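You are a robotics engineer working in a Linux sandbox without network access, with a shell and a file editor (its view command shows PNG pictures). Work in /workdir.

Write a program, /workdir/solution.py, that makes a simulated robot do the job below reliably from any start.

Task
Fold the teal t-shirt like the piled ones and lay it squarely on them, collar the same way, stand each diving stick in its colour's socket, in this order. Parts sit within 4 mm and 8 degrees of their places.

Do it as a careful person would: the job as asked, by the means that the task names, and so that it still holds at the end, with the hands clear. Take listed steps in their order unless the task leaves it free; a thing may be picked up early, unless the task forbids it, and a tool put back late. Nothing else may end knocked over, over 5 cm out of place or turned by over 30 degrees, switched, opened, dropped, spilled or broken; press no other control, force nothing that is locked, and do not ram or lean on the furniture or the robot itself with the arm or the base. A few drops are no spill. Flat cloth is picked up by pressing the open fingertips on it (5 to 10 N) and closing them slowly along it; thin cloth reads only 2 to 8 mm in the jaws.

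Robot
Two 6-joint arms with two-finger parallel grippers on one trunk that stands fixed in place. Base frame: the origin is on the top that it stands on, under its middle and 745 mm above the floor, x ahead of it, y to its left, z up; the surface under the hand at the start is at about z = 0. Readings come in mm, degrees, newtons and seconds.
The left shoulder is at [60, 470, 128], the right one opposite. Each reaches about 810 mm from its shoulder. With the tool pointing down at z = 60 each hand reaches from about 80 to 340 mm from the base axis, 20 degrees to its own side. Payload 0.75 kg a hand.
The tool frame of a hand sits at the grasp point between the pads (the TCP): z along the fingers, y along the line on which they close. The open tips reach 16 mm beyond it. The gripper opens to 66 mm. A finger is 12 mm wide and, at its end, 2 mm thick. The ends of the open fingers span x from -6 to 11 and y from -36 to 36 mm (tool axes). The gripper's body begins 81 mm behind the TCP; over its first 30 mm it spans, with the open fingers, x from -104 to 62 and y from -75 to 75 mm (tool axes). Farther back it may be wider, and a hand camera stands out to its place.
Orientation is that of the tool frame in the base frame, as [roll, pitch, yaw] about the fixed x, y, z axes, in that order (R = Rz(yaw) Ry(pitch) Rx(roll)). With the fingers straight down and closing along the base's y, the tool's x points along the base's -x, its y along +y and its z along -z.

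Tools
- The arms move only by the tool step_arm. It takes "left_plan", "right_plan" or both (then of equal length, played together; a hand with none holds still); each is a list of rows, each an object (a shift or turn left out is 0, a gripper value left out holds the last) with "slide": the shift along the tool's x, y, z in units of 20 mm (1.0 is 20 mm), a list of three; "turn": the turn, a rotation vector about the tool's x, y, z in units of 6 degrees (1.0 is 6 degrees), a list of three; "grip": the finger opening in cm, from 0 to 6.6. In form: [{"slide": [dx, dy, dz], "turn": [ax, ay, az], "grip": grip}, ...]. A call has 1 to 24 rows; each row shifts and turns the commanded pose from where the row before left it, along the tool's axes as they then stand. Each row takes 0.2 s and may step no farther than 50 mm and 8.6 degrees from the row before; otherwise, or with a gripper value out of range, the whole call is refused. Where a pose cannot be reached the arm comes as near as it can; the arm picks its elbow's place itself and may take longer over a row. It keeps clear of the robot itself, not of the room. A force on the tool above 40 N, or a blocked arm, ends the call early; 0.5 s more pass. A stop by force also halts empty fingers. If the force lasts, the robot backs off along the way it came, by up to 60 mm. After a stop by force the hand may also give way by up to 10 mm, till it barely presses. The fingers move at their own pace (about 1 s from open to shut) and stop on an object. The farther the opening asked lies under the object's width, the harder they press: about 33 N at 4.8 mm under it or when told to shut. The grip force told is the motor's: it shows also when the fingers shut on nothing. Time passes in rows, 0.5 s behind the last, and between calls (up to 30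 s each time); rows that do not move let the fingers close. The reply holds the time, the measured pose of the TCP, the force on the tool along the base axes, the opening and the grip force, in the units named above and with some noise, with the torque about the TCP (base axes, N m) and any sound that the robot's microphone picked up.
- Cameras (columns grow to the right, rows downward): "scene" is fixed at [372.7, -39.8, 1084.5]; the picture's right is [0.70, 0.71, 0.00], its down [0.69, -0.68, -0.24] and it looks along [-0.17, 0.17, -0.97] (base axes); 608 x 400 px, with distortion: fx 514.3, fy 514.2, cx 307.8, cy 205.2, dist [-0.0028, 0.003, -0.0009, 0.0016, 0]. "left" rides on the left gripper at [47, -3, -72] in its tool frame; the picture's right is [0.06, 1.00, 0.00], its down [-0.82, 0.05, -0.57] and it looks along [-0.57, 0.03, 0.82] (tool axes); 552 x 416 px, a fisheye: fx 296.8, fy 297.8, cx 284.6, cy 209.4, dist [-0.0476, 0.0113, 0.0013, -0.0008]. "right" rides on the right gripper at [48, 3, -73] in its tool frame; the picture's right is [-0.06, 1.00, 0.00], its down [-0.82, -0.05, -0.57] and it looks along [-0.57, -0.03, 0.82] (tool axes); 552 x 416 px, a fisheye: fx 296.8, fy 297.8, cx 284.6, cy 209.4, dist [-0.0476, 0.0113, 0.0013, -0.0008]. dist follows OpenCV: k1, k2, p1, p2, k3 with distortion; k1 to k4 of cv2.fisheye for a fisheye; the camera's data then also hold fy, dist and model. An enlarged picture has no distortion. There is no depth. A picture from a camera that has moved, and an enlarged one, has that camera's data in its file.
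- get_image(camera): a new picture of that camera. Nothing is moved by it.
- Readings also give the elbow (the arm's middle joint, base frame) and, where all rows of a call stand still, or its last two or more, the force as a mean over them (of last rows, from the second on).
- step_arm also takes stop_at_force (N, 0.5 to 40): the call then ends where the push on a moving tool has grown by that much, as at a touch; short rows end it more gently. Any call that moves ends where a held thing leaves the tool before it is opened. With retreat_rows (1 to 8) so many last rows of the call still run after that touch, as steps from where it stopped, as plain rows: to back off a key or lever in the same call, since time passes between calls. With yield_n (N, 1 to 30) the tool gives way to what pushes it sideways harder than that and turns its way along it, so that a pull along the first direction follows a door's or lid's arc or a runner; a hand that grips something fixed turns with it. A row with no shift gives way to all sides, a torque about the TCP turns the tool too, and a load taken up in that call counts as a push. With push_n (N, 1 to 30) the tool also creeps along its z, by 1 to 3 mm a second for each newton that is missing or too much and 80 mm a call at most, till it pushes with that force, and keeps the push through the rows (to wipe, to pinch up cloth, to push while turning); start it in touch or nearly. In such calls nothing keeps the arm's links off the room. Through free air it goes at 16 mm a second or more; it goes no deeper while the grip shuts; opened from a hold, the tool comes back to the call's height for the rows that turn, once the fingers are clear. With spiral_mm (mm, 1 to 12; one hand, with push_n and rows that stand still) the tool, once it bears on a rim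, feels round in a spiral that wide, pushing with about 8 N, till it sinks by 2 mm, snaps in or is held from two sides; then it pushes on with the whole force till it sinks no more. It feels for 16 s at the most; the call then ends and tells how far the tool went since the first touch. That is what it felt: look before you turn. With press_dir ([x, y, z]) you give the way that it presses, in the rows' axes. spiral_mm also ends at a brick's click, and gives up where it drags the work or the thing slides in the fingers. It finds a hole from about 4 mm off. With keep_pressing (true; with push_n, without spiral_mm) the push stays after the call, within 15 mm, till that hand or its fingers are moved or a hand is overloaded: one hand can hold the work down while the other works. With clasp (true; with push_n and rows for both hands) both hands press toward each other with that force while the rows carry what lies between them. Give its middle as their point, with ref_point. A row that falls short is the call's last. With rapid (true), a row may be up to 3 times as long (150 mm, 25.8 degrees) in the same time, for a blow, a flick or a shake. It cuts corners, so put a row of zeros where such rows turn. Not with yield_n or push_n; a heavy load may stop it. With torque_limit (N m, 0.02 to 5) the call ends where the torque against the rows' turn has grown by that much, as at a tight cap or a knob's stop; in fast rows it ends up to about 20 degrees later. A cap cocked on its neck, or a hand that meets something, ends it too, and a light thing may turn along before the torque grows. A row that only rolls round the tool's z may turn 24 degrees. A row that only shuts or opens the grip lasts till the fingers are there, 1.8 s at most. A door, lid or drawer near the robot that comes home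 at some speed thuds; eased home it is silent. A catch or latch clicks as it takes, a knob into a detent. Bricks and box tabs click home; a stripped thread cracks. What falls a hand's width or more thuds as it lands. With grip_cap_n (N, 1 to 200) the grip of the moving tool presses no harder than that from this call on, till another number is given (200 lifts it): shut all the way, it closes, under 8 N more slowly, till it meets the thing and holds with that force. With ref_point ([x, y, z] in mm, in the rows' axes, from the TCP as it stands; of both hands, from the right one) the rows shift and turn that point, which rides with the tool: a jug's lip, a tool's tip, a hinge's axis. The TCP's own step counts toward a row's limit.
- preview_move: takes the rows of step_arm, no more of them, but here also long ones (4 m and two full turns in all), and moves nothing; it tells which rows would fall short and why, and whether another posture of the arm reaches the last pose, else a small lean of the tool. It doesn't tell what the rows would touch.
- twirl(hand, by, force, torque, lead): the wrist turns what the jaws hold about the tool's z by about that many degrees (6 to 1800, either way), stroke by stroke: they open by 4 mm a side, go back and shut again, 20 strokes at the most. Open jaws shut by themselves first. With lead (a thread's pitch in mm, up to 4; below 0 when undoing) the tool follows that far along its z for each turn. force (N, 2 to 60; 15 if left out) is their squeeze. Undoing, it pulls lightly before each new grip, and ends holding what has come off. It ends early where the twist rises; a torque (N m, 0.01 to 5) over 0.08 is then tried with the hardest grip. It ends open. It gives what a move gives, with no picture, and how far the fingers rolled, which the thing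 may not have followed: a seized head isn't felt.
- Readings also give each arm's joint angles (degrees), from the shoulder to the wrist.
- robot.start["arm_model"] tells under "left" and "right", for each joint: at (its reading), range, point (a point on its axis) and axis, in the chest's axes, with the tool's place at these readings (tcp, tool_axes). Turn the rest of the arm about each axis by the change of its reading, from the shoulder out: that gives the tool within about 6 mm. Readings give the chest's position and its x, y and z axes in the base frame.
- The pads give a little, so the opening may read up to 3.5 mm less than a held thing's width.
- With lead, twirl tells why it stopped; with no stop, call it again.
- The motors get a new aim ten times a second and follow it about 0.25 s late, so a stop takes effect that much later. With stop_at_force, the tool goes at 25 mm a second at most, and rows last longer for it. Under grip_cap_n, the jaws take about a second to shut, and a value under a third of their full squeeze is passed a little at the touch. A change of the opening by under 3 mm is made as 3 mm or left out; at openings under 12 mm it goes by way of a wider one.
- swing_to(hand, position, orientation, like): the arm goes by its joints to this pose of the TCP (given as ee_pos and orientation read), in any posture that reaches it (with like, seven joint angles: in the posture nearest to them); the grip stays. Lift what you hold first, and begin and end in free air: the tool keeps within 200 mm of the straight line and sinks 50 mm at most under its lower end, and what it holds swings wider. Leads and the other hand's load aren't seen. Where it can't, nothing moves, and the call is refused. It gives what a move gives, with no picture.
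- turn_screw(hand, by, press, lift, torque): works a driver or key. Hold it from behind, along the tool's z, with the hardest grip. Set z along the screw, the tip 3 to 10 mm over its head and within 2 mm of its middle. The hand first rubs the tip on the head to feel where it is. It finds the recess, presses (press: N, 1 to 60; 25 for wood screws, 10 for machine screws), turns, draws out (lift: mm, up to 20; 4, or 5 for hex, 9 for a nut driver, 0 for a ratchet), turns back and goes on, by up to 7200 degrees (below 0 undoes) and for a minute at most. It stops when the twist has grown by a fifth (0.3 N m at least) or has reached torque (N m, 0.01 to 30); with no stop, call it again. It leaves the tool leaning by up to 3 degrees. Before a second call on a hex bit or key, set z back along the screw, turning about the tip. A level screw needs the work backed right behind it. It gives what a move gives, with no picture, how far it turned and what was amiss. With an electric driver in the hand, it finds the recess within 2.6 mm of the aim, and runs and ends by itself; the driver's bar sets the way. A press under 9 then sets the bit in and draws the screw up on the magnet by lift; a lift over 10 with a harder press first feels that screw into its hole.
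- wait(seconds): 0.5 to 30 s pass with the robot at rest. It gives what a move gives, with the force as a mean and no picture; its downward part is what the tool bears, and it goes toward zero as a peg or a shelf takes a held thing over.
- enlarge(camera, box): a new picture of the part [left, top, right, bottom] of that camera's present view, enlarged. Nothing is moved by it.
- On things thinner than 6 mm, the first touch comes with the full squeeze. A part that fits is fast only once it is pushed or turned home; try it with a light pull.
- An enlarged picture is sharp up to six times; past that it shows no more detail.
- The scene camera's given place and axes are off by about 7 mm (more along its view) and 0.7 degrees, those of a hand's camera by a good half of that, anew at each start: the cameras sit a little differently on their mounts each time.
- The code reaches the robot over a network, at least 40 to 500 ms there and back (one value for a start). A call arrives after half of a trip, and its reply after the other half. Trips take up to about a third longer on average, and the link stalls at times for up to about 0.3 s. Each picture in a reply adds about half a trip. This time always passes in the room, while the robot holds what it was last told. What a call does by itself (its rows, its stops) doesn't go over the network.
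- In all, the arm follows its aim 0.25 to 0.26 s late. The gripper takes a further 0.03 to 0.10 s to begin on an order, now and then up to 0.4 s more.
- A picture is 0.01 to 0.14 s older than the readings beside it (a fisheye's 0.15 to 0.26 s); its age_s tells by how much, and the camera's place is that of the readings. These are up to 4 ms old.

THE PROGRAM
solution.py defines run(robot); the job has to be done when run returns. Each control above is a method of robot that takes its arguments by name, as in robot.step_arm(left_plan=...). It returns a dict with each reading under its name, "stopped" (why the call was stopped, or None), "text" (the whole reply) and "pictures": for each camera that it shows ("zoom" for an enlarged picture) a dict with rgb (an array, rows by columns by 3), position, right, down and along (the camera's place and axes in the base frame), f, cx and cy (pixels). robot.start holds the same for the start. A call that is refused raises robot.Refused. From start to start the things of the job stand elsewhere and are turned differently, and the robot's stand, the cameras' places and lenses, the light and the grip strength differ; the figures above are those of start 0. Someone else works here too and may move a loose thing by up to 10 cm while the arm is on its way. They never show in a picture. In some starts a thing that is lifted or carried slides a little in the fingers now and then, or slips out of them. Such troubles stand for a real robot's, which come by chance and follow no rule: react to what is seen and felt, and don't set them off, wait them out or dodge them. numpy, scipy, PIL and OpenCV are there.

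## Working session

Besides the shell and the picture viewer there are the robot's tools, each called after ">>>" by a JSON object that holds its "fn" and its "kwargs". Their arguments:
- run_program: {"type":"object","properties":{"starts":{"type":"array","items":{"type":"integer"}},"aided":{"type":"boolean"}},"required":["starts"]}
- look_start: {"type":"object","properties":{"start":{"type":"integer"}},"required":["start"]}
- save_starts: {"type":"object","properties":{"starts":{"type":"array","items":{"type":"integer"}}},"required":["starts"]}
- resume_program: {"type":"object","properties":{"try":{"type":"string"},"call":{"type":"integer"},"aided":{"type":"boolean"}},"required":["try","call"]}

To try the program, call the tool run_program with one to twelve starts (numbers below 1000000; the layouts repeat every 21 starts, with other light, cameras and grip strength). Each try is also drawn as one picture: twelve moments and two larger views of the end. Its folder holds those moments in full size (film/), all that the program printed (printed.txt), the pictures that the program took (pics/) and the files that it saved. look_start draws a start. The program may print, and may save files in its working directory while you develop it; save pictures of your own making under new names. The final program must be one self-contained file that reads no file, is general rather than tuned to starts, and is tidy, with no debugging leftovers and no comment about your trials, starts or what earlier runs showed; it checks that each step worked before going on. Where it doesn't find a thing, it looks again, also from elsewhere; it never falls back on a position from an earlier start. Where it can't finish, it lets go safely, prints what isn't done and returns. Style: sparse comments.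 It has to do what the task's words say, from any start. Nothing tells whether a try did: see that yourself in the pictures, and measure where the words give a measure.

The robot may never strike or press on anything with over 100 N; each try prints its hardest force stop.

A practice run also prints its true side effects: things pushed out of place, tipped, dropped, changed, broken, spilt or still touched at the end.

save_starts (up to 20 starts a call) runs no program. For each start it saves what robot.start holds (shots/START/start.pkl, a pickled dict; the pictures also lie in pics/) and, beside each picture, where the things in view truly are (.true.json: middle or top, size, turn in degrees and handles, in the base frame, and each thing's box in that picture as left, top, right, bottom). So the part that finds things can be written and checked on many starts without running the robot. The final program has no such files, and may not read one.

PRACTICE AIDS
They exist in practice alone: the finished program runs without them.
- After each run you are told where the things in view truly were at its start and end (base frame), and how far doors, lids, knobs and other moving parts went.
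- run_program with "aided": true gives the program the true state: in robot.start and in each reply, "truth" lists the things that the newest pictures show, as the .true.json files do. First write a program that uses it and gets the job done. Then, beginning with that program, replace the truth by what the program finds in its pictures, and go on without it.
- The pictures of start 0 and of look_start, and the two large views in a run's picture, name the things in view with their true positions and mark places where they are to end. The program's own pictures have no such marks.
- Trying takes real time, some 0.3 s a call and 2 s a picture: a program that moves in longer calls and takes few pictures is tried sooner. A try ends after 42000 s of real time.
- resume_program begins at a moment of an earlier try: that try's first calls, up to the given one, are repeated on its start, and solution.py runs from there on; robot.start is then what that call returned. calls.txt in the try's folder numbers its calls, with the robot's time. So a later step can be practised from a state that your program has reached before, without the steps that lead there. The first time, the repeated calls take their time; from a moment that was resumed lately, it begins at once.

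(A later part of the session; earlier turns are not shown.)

```bash
cd /workdir; cat dev/src/b_marks.py
```

```text
# ---------------------------------------------------------------- sticks, sockets, calibration

STICKS = ("purple", "green", "pink", "yellow", "blue", "red")
STICK_LENGTH, STICK_AXIS, SOCKET_TOP, SOCKET_MIDDLE = 120.0, 8.0, 36.0, 22.0
BENCH = Grid((60, -180), (620, 680), 1.0)


def whole_blobs(rgb, seen, grid, colour, gaps):
    """Measures of the blobs of a colour that nothing cuts off."""
    inside = cv2.erode(seen.astype(np.uint8), grid.disc(5)) > 0
    outlines = grid.outlines(tidy(coloured(rgb, colour) & seen, grid, 3, gaps))
    return [measure(o) for o in outlines if len(o) > 40 and inside[tuple(grid.pixels(o).T[::-1])].all()]


def lying_sticks(view, slack=0.1, grid=BENCH):
    """Middle and direction of each stick that lies in full view."""
    rgb, seen = view.top(grid, STICK_AXIS)
    found = {}
    for colour in STICKS:
        mask = tidy(coloured(rgb, colour) & seen, grid, 5, 1)
        parts = [o for o in grid.outlines(mask) if len(o) > 40 and measure(o)[3] < 45][:7]
        inside = cv2.erode(seen.astype(np.uint8), grid.disc(5)) > 0
        best = slack
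        for count in (1, 2, 3):
            for group in itertools.combinations(parts, count):
                outline = np.vstack(group)
                middle, along, length, width, area = measure(outline)
                filled = sum(measure(o)[4] for o in group) / max(area, 1)
                miss = abs(length / (STICK_LENGTH + 2) - 1)
                if (miss < best and 11 < width < 45 and filled > 0.68
                        and inside[tuple(grid.pixels(outline).T[::-1])].all()):
                    best, found[colour] = miss, (middle, along)
    return found


def sockets(view, grid=BENCH):
    """Middle of each socket in view: a round blob of colour beside others of its kind."""
    rgb, seen = view.top(grid, SOCKET_MIDDLE)
    blobs = [(colour, middle) for colour in STICKS
             for middle, _, length, width, _ in whole_blobs(rgb, seen, grid, colour, 13)
             if 23 < width < 42 and length < 85]
    mates = lambda p, colour: {c for c, q in blobs if c != colour and 38 < norm(p - q) < 80}
    return {c: p for c, p in sorted(blobs, key=lambda b: len(mates(b[1], b[0]))) if len(mates(p, c)) >= 2}


def sightings(view, slack):
    marks = {("stick", c): at(p, STICK_AXIS) for c, (p, _) in lying_sticks(view, slack).items()}
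    marks.update({("socket", c): at(p, SOCKET_MIDDLE) for c, p in sockets(view).items()})
    return marks


def adjust(arms, views, slack):
    """Bundle adjustment of both arms' errors and of the sticks' and sockets' places."""
    seen = [sightings(view, slack) for view in views]
    names = sorted({name for marks in seen for name in marks})
    if not names:
        return {}, dict.fromkeys(arms, 0)
    guess = vec([np.median([marks[n] for marks in seen if n in marks], 0) for n in names])
    data = [(view, [names.index(n) for n in marks], view.pixels(list(marks.values())),
             vec([0.5 if n[0] == "socket" else 1 for n in marks])[:, None]) for view, marks in zip(views, seen) if marks]
    spread = np.tile(vec(1.0, 0.7, 1.0, 2.5, 1.5, 2.0, 2.0, 2.0, 2.0, 0.3, 0.3, 0.3), 2)
    freedom = vec([[40, 40, 3 if n[0] == "socket" else 0.4] for n in names])

    def unpack(x):
        return dict(zip(arms, (x[:24] * spread).reshape(2, 12))), guess + x[24:].reshape(-1, 3) * freedom

    def misses(x):
        errors, points = unpack(x)
        pixels = np.concatenate([((view.pixels(points[i], view.pose(errors[view.arm.name])) - uv) * weight).ravel()
                                 for view, i, uv, weight in data]) / 0.6
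        return np.r_[np.sign(pixels) * np.sqrt(4 * np.log1p(pixels ** 2 / 4)), x]

    x = np.r_[np.concatenate([arm.error for arm in arms.values()]) / spread, np.zeros(guess.size)]
    r = least_squares(misses, x, max_nfev=40)  #D
    x = r.x  #D
    x = least_squares(misses, x, max_nfev=40).x  #F
    errors, points = unpack(x)
    for name, arm in arms.items():
        arm.error = errors[name]
    adjust.fit, adjust.spread = r, spread  #D
    counts = {h: sum(len(i) for view, i, _, _ in data if view.arm.name == h) for h in arms}
    return dict(zip(names, points)), counts


def park(rig, hand):
    arm = rig.arms[hand]
    place = arm.shoulder * [1, 1, 0] + vec(170, 130 * np.sign(arm.shoulder[1]), 280)
    return place, aim(arm.toward(place), 90), 66


def look_at(rig, hand, target, distance, swing=0.0, slant=0.0, roll=0.0, lowest=150):
    """Picture of a target, from as near the asked viewpoint as the arm gets; None if there is none."""
    arm = rig.arms[hand]
    for more, farther in sorted(itertools.product(range(0, 45, 5), range(-90, 200, 30)),
                                key=lambda o: o[0] + abs(o[1]) / 4):
        pose = viewing_pose(arm, target, distance + farther, swing, slant + more, roll)
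        if pose[0][2] > lowest and arm.easy(pose):
            rig.move(**{hand: (*pose, 66)}, rest=1)
            return rig.look(hand)
    return None


def calibrate(rig):
    """The joints read some degrees off: find by how much from pictures taken in different postures."""
    rig.move(right=park(rig, "right"))
    views, marks = [], {}
    for spot in ((380, 320, 0), (400, 120, 0), (300, 480, 0), (300, 200, 0)):
        views.append(look_at(rig, "left", spot, 380, slant=10))
        marks.update(sightings(views[-1], 0.15))
        if len(marks) >= 10:
            break
    if len(marks) < 3:
        raise Trouble("the diving sticks and their stand were not found")
    middle = at(np.mean(list(marks.values()), 0), 10)
    for viewpoint in ((330, 0, 10, -70), (300, -60, 35, -20), (250, 0, 40, 0), (300, 60, 35, 20),
                      (330, 0, 10, 70), (330, 0, 0, 140)):
        views.append(look_at(rig, "left", middle, *viewpoint))
    rig.move(left=park(rig, "left"))
    for viewpoint in ((700, 0, 55, 0), (480, -20, 50, -40), (420, 0, 40, 0), (360, 0, 50, 0), (480, 20, 50, 40),
                      (430, 0, 45, 90), (600, 0, 50, 60)):
        views.append(look_at(rig, "right", middle, *viewpoint))
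    views = [view for view in views if view is not None]
    for slack in (0.2, 0.08):
        marks, counts = adjust(rig.arms, views, slack)
    rig.log('calibrated', counts, *[a.error for a in rig.arms.values()], 'res', np.median(np.abs(adjust.fit.fun[:-60])))  #D
    if rig.truth:  #D
        SOCK = {'purple': (-50, -25), 'green': (-50, 25), 'pink': (0, -25), 'yellow': (0, 25), 'blue': (50, -25), 'red': (50, 25)}  #D
        rig.log('  mark errors', [(p - (rig.truth[n[1] + ' diving stick']['centre'] if n[0] == 'stick' else vec(rig.truth['diving stick stand']['centre']) + [*SOCK[n[1]], 4])).round(0).astype(int).tolist() for n, p in marks.items()])  #D
    return marks
```

```bash
cd /workdir/dev; cat src/c_sight.py; cat src/d_cloth.py; cat src/e_sticks.py
```

```text
# ---------------------------------------------------------------- seeing the shirts

DESK = Grid((-100, -780), (660, 460), 2.0)
PILE_LENGTH, PILE_WIDTH, PILE_TOP = 229.0, 189.0, 42.0


def mosaic(views, grid, z):
    """Top view pieced together from the steepest sight of each spot, and where there is one."""
    rgb, best = np.zeros((*grid.shape, 3), np.float32), np.full(grid.shape, 0.55)
    for view in views:
        part, seen = view.top(grid, z)
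        eye = view.pose()[0]
        steep = seen * (eye[2] - z) / np.hypot(norm(grid.xy - eye[:2], axis=2), eye[2] - z)
        better = steep > best
        rgb[better], best[better] = part[better], steep[better]
    return rgb, best > 0.55


def even(outline, step=2.0):
    """A closed outline, smoothed, counter-clockwise and with evenly spaced points."""
    ring = sum(np.roll(outline, i, 0) for i in (-1, 0, 1)) / 3
    if cv2.contourArea(ring.astype(np.float32), oriented=True) < 0:
        ring = ring[::-1]
    ring = np.vstack([ring, ring[:1]])
    run = np.r_[0, np.cumsum(norm(np.diff(ring, axis=0), axis=1))]
    return np.column_stack([np.interp(np.arange(0, run[-1], step), run, ring[:, i]) for i in (0, 1)])


class Blob:
    """A thing's outline in a top view."""

    def __init__(self, outline, rgb, seen):
        self.rgb, self.mask, self.outline = rgb, DESK.fill(outline), even(outline)
        self.middle, self.area = DESK.xy[self.mask].mean(0), self.mask.sum() * DESK.step ** 2
        inside = cv2.erode(seen.astype(np.uint8), DESK.disc(10)) > 0
        self.cut = outline[~inside[tuple(DESK.pixels(outline).T[::-1])]]

    def around(self, p, radius):
        """Share of a disc that the thing covers, and the way from the disc's middle into the thing."""
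        disc = norm(DESK.xy - p, axis=2) < radius
        return self.mask[disc].mean(), unit((DESK.xy[disc & self.mask] - p).sum(0))

    def farthest(self, way, among=None):
        points = self.outline if among is None else self.outline[among]
        return points[np.argmax(points @ way)]

    def inset(self, p, depth):
        return p + self.around(p, 45)[1] * depth

    def corners(self, bluntest=0.41):
        """Outline indices of the convex corners, with the share of a disc that each one fills."""
        disc = DESK.disc(60).astype(np.float32)
        cover = cv2.filter2D(self.mask.astype(np.float32), -1, disc / disc.sum())
        share = cover[tuple(DESK.pixels(self.outline).T[::-1])]
        share = sum(np.roll(share, i) for i in range(-2, 3)) / 5 + np.linspace(0, 1e-4, len(share))
        least = np.min([np.roll(share, i) for i in range(-17, 18) if i], 0)
        return [(i, share[i]) for i in np.flatnonzero((share < least) & (share < bluntest))]

    def stretch(self, i, j):
        """The outline from index i on to index j."""
        return np.roll(self.outline, -i, 0)[:(j - i) % len(self.outline) + 1]


def survey(rig, hand, spots, select, z, others=()):
    """Pictures from above until the thing that select() picks is seen whole; None if it is nowhere."""
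    views, spots, others, blob = [], list(spots), list(others), None
    for _ in range(10):
        views += [v for v in (look_at(rig, hand, at(spot, z), 400) for spot in spots) if v is not None]
        blob = select(views, *mosaic(views, DESK, z))
        if blob is not None and len(blob.cut) > 2 and len(views) < 7:
            spots = [blob.cut[np.argmin(norm(blob.cut - blob.cut.mean(0), axis=1))] + [7 * len(views), 0]]
        elif blob is None and others:
            spots = [others.pop(0)]
        else:
            break
    if blob is not None:
        blob.views = views
        pickle.dump((blob.rgb.astype(np.uint8), blob.outline, rig.truth.get('teal t-shirt'), z), open(f's{rig.calls:03d}.pkl', 'wb'))  #D
        rig.log('survey', hand, len(views), 'area', round(blob.area), 'cut', len(blob.cut))  #D
    return blob


def pick_shirt(views, rgb, seen):
    mask = tidy(coloured(rgb, "teal") & seen, DESK, 6, 10)
    blobs = [Blob(o, rgb, seen) for o in DESK.outlines(mask)[:4] if len(o) > 100]
    dark = [b for b in blobs if np.median(rgb[b.mask].max(1)) < 190 and b.middle[0] < 580 and b.area > 2500]
    return dark[0] if dark else None


def sun_print(rgb, seen):
    return tidy(coloured(rgb, "yellow") & seen, DESK, 30, 1)


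def pick_pile(views, rgb, seen):
    """The pale blob round a yellow print."""
    _, saturation, value = cv2.cvtColor(rgb, cv2.COLOR_RGB2HSV).transpose(2, 0, 1)
    for sun in DESK.outlines(sun_print(rgb, seen))[:3]:
        middle, _, length, width, _ = measure(sun)
        radius = norm(DESK.xy - middle, axis=2)
        about = seen & (radius > 55) & (radius < 110) & ~coloured(rgb, "teal")
        if not 45 < width < length + 1 < 100 or about.sum() < 3000:
            continue
        white, wood = np.percentile(saturation[about], 25), np.median(saturation[seen & (radius > 150)])
        pale = seen & (saturation < (white + wood) / 2) & (value > 0.55 * np.median(value[about]))
        mask = tidy(tidy((pale & (radius < 215)) | (radius < 46), DESK, 4, 16), DESK, 30, 1)
        for outline in DESK.outlines(mask):
            if white < wood - 0.1 and DESK.fill(outline)[radius < 3].all():
                blob = Blob(outline, rgb, seen)
                blob.print = middle
                return blob
    return None


def squared(outline, angle):
    """Frame at the middle of the near edge of the rectangle that fits an outline, and its length and width."""
    def sides(a):
        s, w = Frame((0, 0), a).local(outline).T
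        return np.percentile(s, [6, 90]), np.percentile(w, [10, 90]), s, w

    def misfit(a):
        (near, far), (right, left), s, w = sides(a)
        return np.minimum(np.abs([s - near, s - far, w - right, w - left]).min(0), 8).mean()

    angle = min(angle + np.arange(-30, 30, 0.5), key=misfit)
    (near, far), (right, left), _, _ = sides(angle)
    return Frame(Frame((0, 0), angle).place(near, (right + left) / 2), angle), far - near, left - right


def find_pile(rig):
    """The pile's frame: it starts in the middle of the collar edge and runs toward the fold."""
    spot = vec(220, 80)
    for _ in range(4):
        blob = survey(rig, "left", [spot], pick_pile, PILE_TOP - 10, [(220, -60), (200, 220), (350, 80), (250, -220)])
        if blob is None:
            break
        frame, length, width = squared(blob.outline, heading(blob.print - blob.middle))
        rig.log('pile', frame.place(length / 2, 0), frame.angle, length, width, rig.truth.get('folded white t-shirt'))  #D
        if norm(blob.middle - spot) < 70 and abs(length - PILE_LENGTH) < 40 and abs(width - PILE_WIDTH) < 30:
            return Frame(frame.place(length + 5 - PILE_LENGTH, 0), frame.angle)
        spot = blob.middle + (0, 0 if norm(blob.middle - spot) > 30 else 45)
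    raise Trouble("the pile was not found")


def table_edge(views):
    """How far ahead the table ends."""
    strip = Grid((420, -620), (660, -20), 2.0)
    rgb, seen = mosaic(views, strip, 0)
    steps = norm(rgb[4:] - rgb[:-4], axis=2) * (seen[4:] & seen[:-4])
    strength = np.minimum(steps, 60).sum(1) / np.maximum((seen[4:] & seen[:-4]).sum(1), 40)
    return strip.xy[np.argmax(strength) + 2, 0, 0] if strength.max() > 22 else 600.0


# ---------------------------------------------------------------- handling cloth

LENGTH, HALF_WIDTH = 410.0, 150.0
PINCH_OPENING = 40.0


def off_pile(pile, points):
    s, w = pile.local(points).T
    return np.maximum(np.abs(s - PILE_LENGTH / 2) - PILE_LENGTH / 2, np.abs(w) - PILE_WIDTH / 2)


def spare_reach(arm, pile, points):
    """How much farther the hand could pinch; beside the pile it has to stay steep to clear it."""
    ways = vec(points).reshape(-1, 2) - arm.shoulder[:2]
    distances = norm(ways, axis=1)
    camera = arm.shoulder[:2] + ways * (1 - 112 / distances)[:, None]
    return np.where(off_pile(pile, camera) < 20, 712, 750) - distances


def plan_lane(rig, pile, sticks, edge):
    """Where to spread the shirt: the frame starts in the middle of the hem and runs toward the collar."""
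    left, right = rig.arms["left"], rig.arms["right"]
    corners = pile.places([(s, w) for s in (0, PILE_LENGTH) for w in (-PILE_WIDTH / 2, PILE_WIDTH / 2)])

    def margins(lane):
        return np.r_[
            spare_reach(left, pile, lane.places([(20, 72), (200, 72), (385, 65), (410, 128)])) + 5,
            norm(lane.places([(0, -150), (0, -100), (0, -50)]) - right.shoulder[:2], axis=1).min() - 140,
            edge + 25 - lane.places([(410, -50), (380, -150), (320, -245)])[:, 0].max(),
            lane.local(corners)[:, 1].min() - HALF_WIDTH + 15,
            lane.local(sticks)[:, 1].min() - HALF_WIDTH,
            off_pile(pile, lane.places([(250, 215), (320, 245)])).min() / 2 + 45,
            660 - right.distance(lane.place(300, 230)),
            lane.place(20, 128)[0] - 85]

    lanes = (Frame((x, y), angle) for angle in range(0, 31, 3) for x in range(90, 240, 10) for y in range(-440, -100, 10))
    lane = min(lanes, key=lambda lane: np.exp(-margins(lane) / 15).sum())
    plan_lane.margins = margins(lane)  #D
    return lane


class Slipped(Trouble):
    """The cloth left a hand, or never was in it."""


class Hands:
    """Pinching, carrying and letting go of cloth. Points are those of the fingertips."""

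    def __init__(self, rig):
        self.rig, self.azimuth = rig, {}

    def pose(self, hand, tips, dip=90):
        arm = self.rig.arms[hand]
        azimuth = None if hand == "left" and arm.distance(tips) > 580 else self.azimuth.get(hand)
        return arm.reach(tips, azimuth, dip) or by_tips(tips, aim(arm.toward(tips), max(40 - tips[2] / 8, -20)))

    def pinch(self, opening=PINCH_OPENING, dip=90, base=0.0, **grips):
        """Each grip is a place and the direction along which the fingers are to close."""
        rig, poses = self.rig, {}
        for hand, (place, closing) in grips.items():
            usual = rig.arms[hand].toward(place) + (25 if hand == "right" else -25)
            self.azimuth[hand] = usual + wrap(closing + 90 - usual, 180)
            poses[hand] = self.pose(hand, at(place, base + 6), dip)
        rig.move(**{h: [(p + UP * 90, frame, opening), (p + UP * 40, frame), (p, frame)] for h, (p, frame) in poses.items()})
        for hand, (p, _) in poses.items():
            here, frame = rig.pose(hand)
            rig.state('near', [hand]); rig.log('   want', tips_of(poses[hand]))  #D
            rows = [row(frame.T @ at(p - here, 0))] + [row()] * 3 + [row(opening=opening * f) for f in (0.66, 0.33, 0)]
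            rig.step({hand: rows}, push_n=6, press_dir=(frame.T @ -UP).tolist())
            rig.state('shut', [hand])  #D
        return [hand for hand in grips if not self.holds(hand)]

    def holds(self, hand):
        return 0.6 < self.rig.width(hand) < 30

    def carry(self, dip=90, stride=40, rest=0, **paths):
        done = self.rig.move(**{h: [self.pose(h, vec(p), dip) for p in path] for h, path in paths.items()},
                             stride=stride, rest=rest)
        self.rig.state('carried', paths)  #D
        if not done or not all(self.holds(hand) for hand in paths):
            raise Slipped("the shirt slipped out of the fingers")

    def release(self, *hands, opening=34):
        rig = self.rig
        rig.grip(hands, opening, 1)
        away = {}
        for hand in hands:
            p, frame = rig.pose(hand)
            back = p - frame[:, 2] * 25 + UP * 25
            away[hand] = [(back, frame), (at(back - frame[:, 2] * 30, max(back[2] + 40, 150)), frame, 66)]
        rig.move(**away)


def find_hem(shirt, lane):
    """The hem's left and right corner: the ends of a long straight edge on the near side."""
    best, hem = np.inf, None
    for (i, first), (j, second) in itertools.permutations(shirt.corners(), 2):
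        edge = shirt.stretch(i, j)
        chord = edge[-1] - edge[0]
        bend = np.abs((edge - edge[0]) @ left_of(unit(chord))).max()
        skew = abs(wrap(heading(chord) + 90 - lane.angle))
        if 150 < norm(chord) < 335 and bend < 70 and skew < 55:
            cost = (lane.local(edge[[0, -1]])[:, 0].mean() / 60 + (first + second) * 6 + bend / 40 + skew / 40
                    + abs(norm(chord) - 290) / 50)
            if cost < best:
                best, hem = cost, (edge[0], edge[-1])
    return hem


# ---------------------------------------------------------------- standing the sticks

GRIP_FROM_MIDDLE, STICK_OPENING = 42.0, 36.0


def column(p, top, radius):
    return [vec(*(p[:2] + radius * bearing(a)), z) for z in np.arange(top, 0, -18) for a in range(0, 360, 60)]


class StickJob:
    """What is known of the sticks and their sockets, and the steps to stand them."""

    def __init__(self, rig, marks, pile):
        self.rig, self.arm, self.pile = rig, rig.arms["left"], pile
        self.holes = {c: p[:2] for (kind, c), p in marks.items() if kind == "socket"}
        self.lying = {c: (p[:2], vec(0, 1)) for (kind, c), p in marks.items() if kind == "stick"}
        self.standing = set()

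    def obstacles(self, but):
        points = column(self.arm.shoulder, 130, 75) + column(vec(0, 0), 500, 25)
        for colour, p in self.holes.items():
            points += column(p, SOCKET_TOP, 15) + (column(p, STICK_LENGTH + 4, 9) if colour in self.standing else [])
        for colour, (p, along) in self.lying.items():
            points += [at(p + along * s + left_of(along) * w, z) for s in range(-60, 61, 12)
                       for w, z in ((-9, 8), (0, 16), (9, 8)) if colour != but]
        if self.pile is not None:
            points += [at(self.pile.place(s, w), PILE_TOP + 35) for s in np.linspace(0, 229, 9)
                       for w in np.linspace(-95, 95, 7)]
        return vec(points)

    def note(self, view):
        """Take in what a picture shows; the stand is rigid, so its sockets move together."""
        lying = lying_sticks(view)
        self.lying.update({c: s for c, s in lying.items() if c not in self.standing})
        seen = {c: p for c, p in empty_sockets(view).items() if c not in self.standing}
        both = [c for c in seen if c in self.holes]
        if both:
            old, new = (vec([complex(*d[c]).real for c in both]) + 1j * vec([d[c][1] for c in both])
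                        for d in (self.holes, seen))
            twist = np.angle(np.vdot(old - old.mean(), new - new.mean())) if len(both) > 1 else 0.0
            for colour, p in self.holes.items():
                q = (complex(*p) - old.mean()) * np.exp(1j * twist) + new.mean()
                self.holes[colour] = vec(q.real, q.imag)
        self.holes.update(seen)
        return lying, seen

    def find(self, colour):
        """Look at a lying stick from above, searching the table if it is not where it was."""
        spots = [self.lying[colour][0]] if colour in self.lying else []
        for spot in spots + [(400, 330), (420, 130), (280, 480), (400, -30), (200, 250)]:
            for roll in (0, 50):
                view = look_at(self.rig, "left", at(spot, STICK_AXIS), 270, roll=roll, lowest=170)
                if view is not None and colour in self.note(view)[0]:
                    if norm(self.lying[colour][0] - spot) < 70 or roll:
                        return True
                    spot = self.lying[colour][0]
                elif not spots or spot is not spots[0]:
                    break
        return False

    def upright(self, colour, held, foot, height, points):
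        """Best clearance and pose that stand the held stick over its socket."""
        best = (-np.inf, None)
        for azimuth in range(-180, 180, 10):
            frame = spin("z", azimuth) @ held
            low, high = ((at(self.holes[colour], z) - frame @ foot, frame) for z in (4, height))
            if self.arm.easy(low) and self.arm.easy(high):
                q = self.arm.inverse(low)
                score = min(clearance(low, points, STICK_OPENING), 20) - np.abs(q[[3, 5]]).sum() / 60
                best = max(best, (score, frame), key=lambda b: b[0])
        return best

    def plan(self, colour):
        """Grasp near one end with the fingers leaning along the stick, so that they lean when it stands too."""
        middle, along = self.lying[colour]
        points, options = self.obstacles(colour), []
        for top, dip in itertools.product((along, -along), (45, 55, 65)):
            pose = by_tips(at(middle + top * (GRIP_FROM_MIDDLE - 5), 5), aim(heading(-top), dip))
            if self.arm.easy(pose) and self.arm.easy((pose[0] + UP * 120, pose[1])):
                foot = pose[1].T @ (at(middle - top * STICK_LENGTH / 2, STICK_AXIS) - pose[0])
                score, _ = self.upright(colour, aim(0, dip + 90), foot, 150, points)
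                options.append((min(score, clearance(pose, points, STICK_OPENING)) - (dip - 45) / 5, top, pose))
        self.rig.log('plan', colour, [round(o[0]) if np.isfinite(o[0]) else None for o in options])  #D
        if not options or not np.isfinite(max(o[0] for o in options)):
            raise Trouble(f"the {colour} stick is out of reach")
        return max(options, key=lambda o: o[0])[1:]

    def pick(self, colour):
        """Returns the tool's frame with the stick upright, and the stick's foot in the tool's axes."""
        rig = self.rig
        top, (p, frame) = self.plan(colour)
        rig.move(left=[(at(p, 170), frame, STICK_OPENING), (p + UP * 28, frame)])
        rig.settle(left=(p + UP * 22, frame))
        rig.state('over', ['left'])  #D
        down = (frame.T @ -UP).tolist()
        rig.step({"left": [row()] * 8}, push_n=2, press_dir=down)
        rig.state('touch', ['left'])  #D
        rig.grip(["left"], 0, 5)
        rig.state('shut', ['left'])  #D
        p, frame = rig.pose("left")
        level = unit(np.cross(frame[:, 1], UP))
        axis = level * np.sign(level[:2] @ top)
        foot = frame.T @ (at(self.lying[colour][0] - top * STICK_LENGTH / 2, STICK_AXIS + 1) - p) * [1, 0, 1]
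        held = np.vstack([np.cross(frame[:, 1], axis), frame[:, 1], axis]) @ frame
        if not 10 < rig.width("left") < 24:
            rig.grip(["left"], STICK_OPENING)
            held = None
        rig.move(left=(at(p, 170), frame))
        return held, foot

    def insert(self, colour, held, foot):
        rig = self.rig
        frame = self.upright(colour, held, foot, 150, self.obstacles(colour))[1]
        if frame is None:
            return False
        over = lambda z, shift=(0, 0): (at(self.holes[colour] + shift, z) - frame @ foot, frame)
        here = rig.pose("left")
        rig.move(left=[(at(here[0], 230), here[1]), over(150)], rest=1)
        for _ in range(3):
            rig.state('high', ['left'])  #D
            if rig.width("left") < 10:
                return False
            self.note(rig.look("left"))
            rig.move(left=[over(150), over(SOCKET_TOP + 16)])
            rig.settle(1.2, left=over(SOCKET_TOP + 10))
            rig.log('hover', rig.pose('left')[0] - over(SOCKET_TOP + 10)[0], turn_between(frame, rig.pose('left')[1]), rig.truth.get(colour + ' diving stick'))  #D
            rig.look("left")  #D
            rig.log('   true', rig.truth.get(colour + ' diving stick'), self.holes[colour])  #D
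            rig.step({"left": [row((0, 0, 0))] * 12}, push_n=6, spiral_mm=7, press_dir=(frame.T @ -UP).tolist())
            p, now = rig.pose("left")
            rig.log('pushed', p + now @ foot, rig.last['text'][:300].replace('\n', ' '), rig.last['text'][-300:].replace('\n', ' '))  #D
            if (p + now @ foot)[2] < 14:
                rig.grip(["left"], STICK_OPENING)
                rig.move(left=[(p - now[:, 2] * 40 + UP * 10, now), (at(p - now[:, 2] * 50, 200), now)])
                return True
            rig.move(left=over(150), rest=1)
        return False

    def run(self):
        rig = self.rig
        for colour in ("pink", "yellow", "green", "purple", "red", "blue"):
            if self.find(colour):
                held, foot = self.pick(colour)
                if held is not None and self.insert(colour, held, foot):
                    self.standing.add(colour)
                    self.lying.pop(colour)


def empty_sockets(view):
    """Sockets that show as rings round a dark bore."""
    rgb, seen = view.top(BENCH, SOCKET_MIDDLE + 2)
    found = {}
    for colour in STICKS:
        mask = coloured(rgb, colour)
        for middle, _, length, width, area in whole_blobs(rgb, seen, BENCH, colour, 9):
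            bore = norm(BENCH.xy - middle, axis=2) < 9
            if 25 < width < 37 and length < 48 and mask[bore].mean() < 0.7:
                found[colour] = middle
    return found
```

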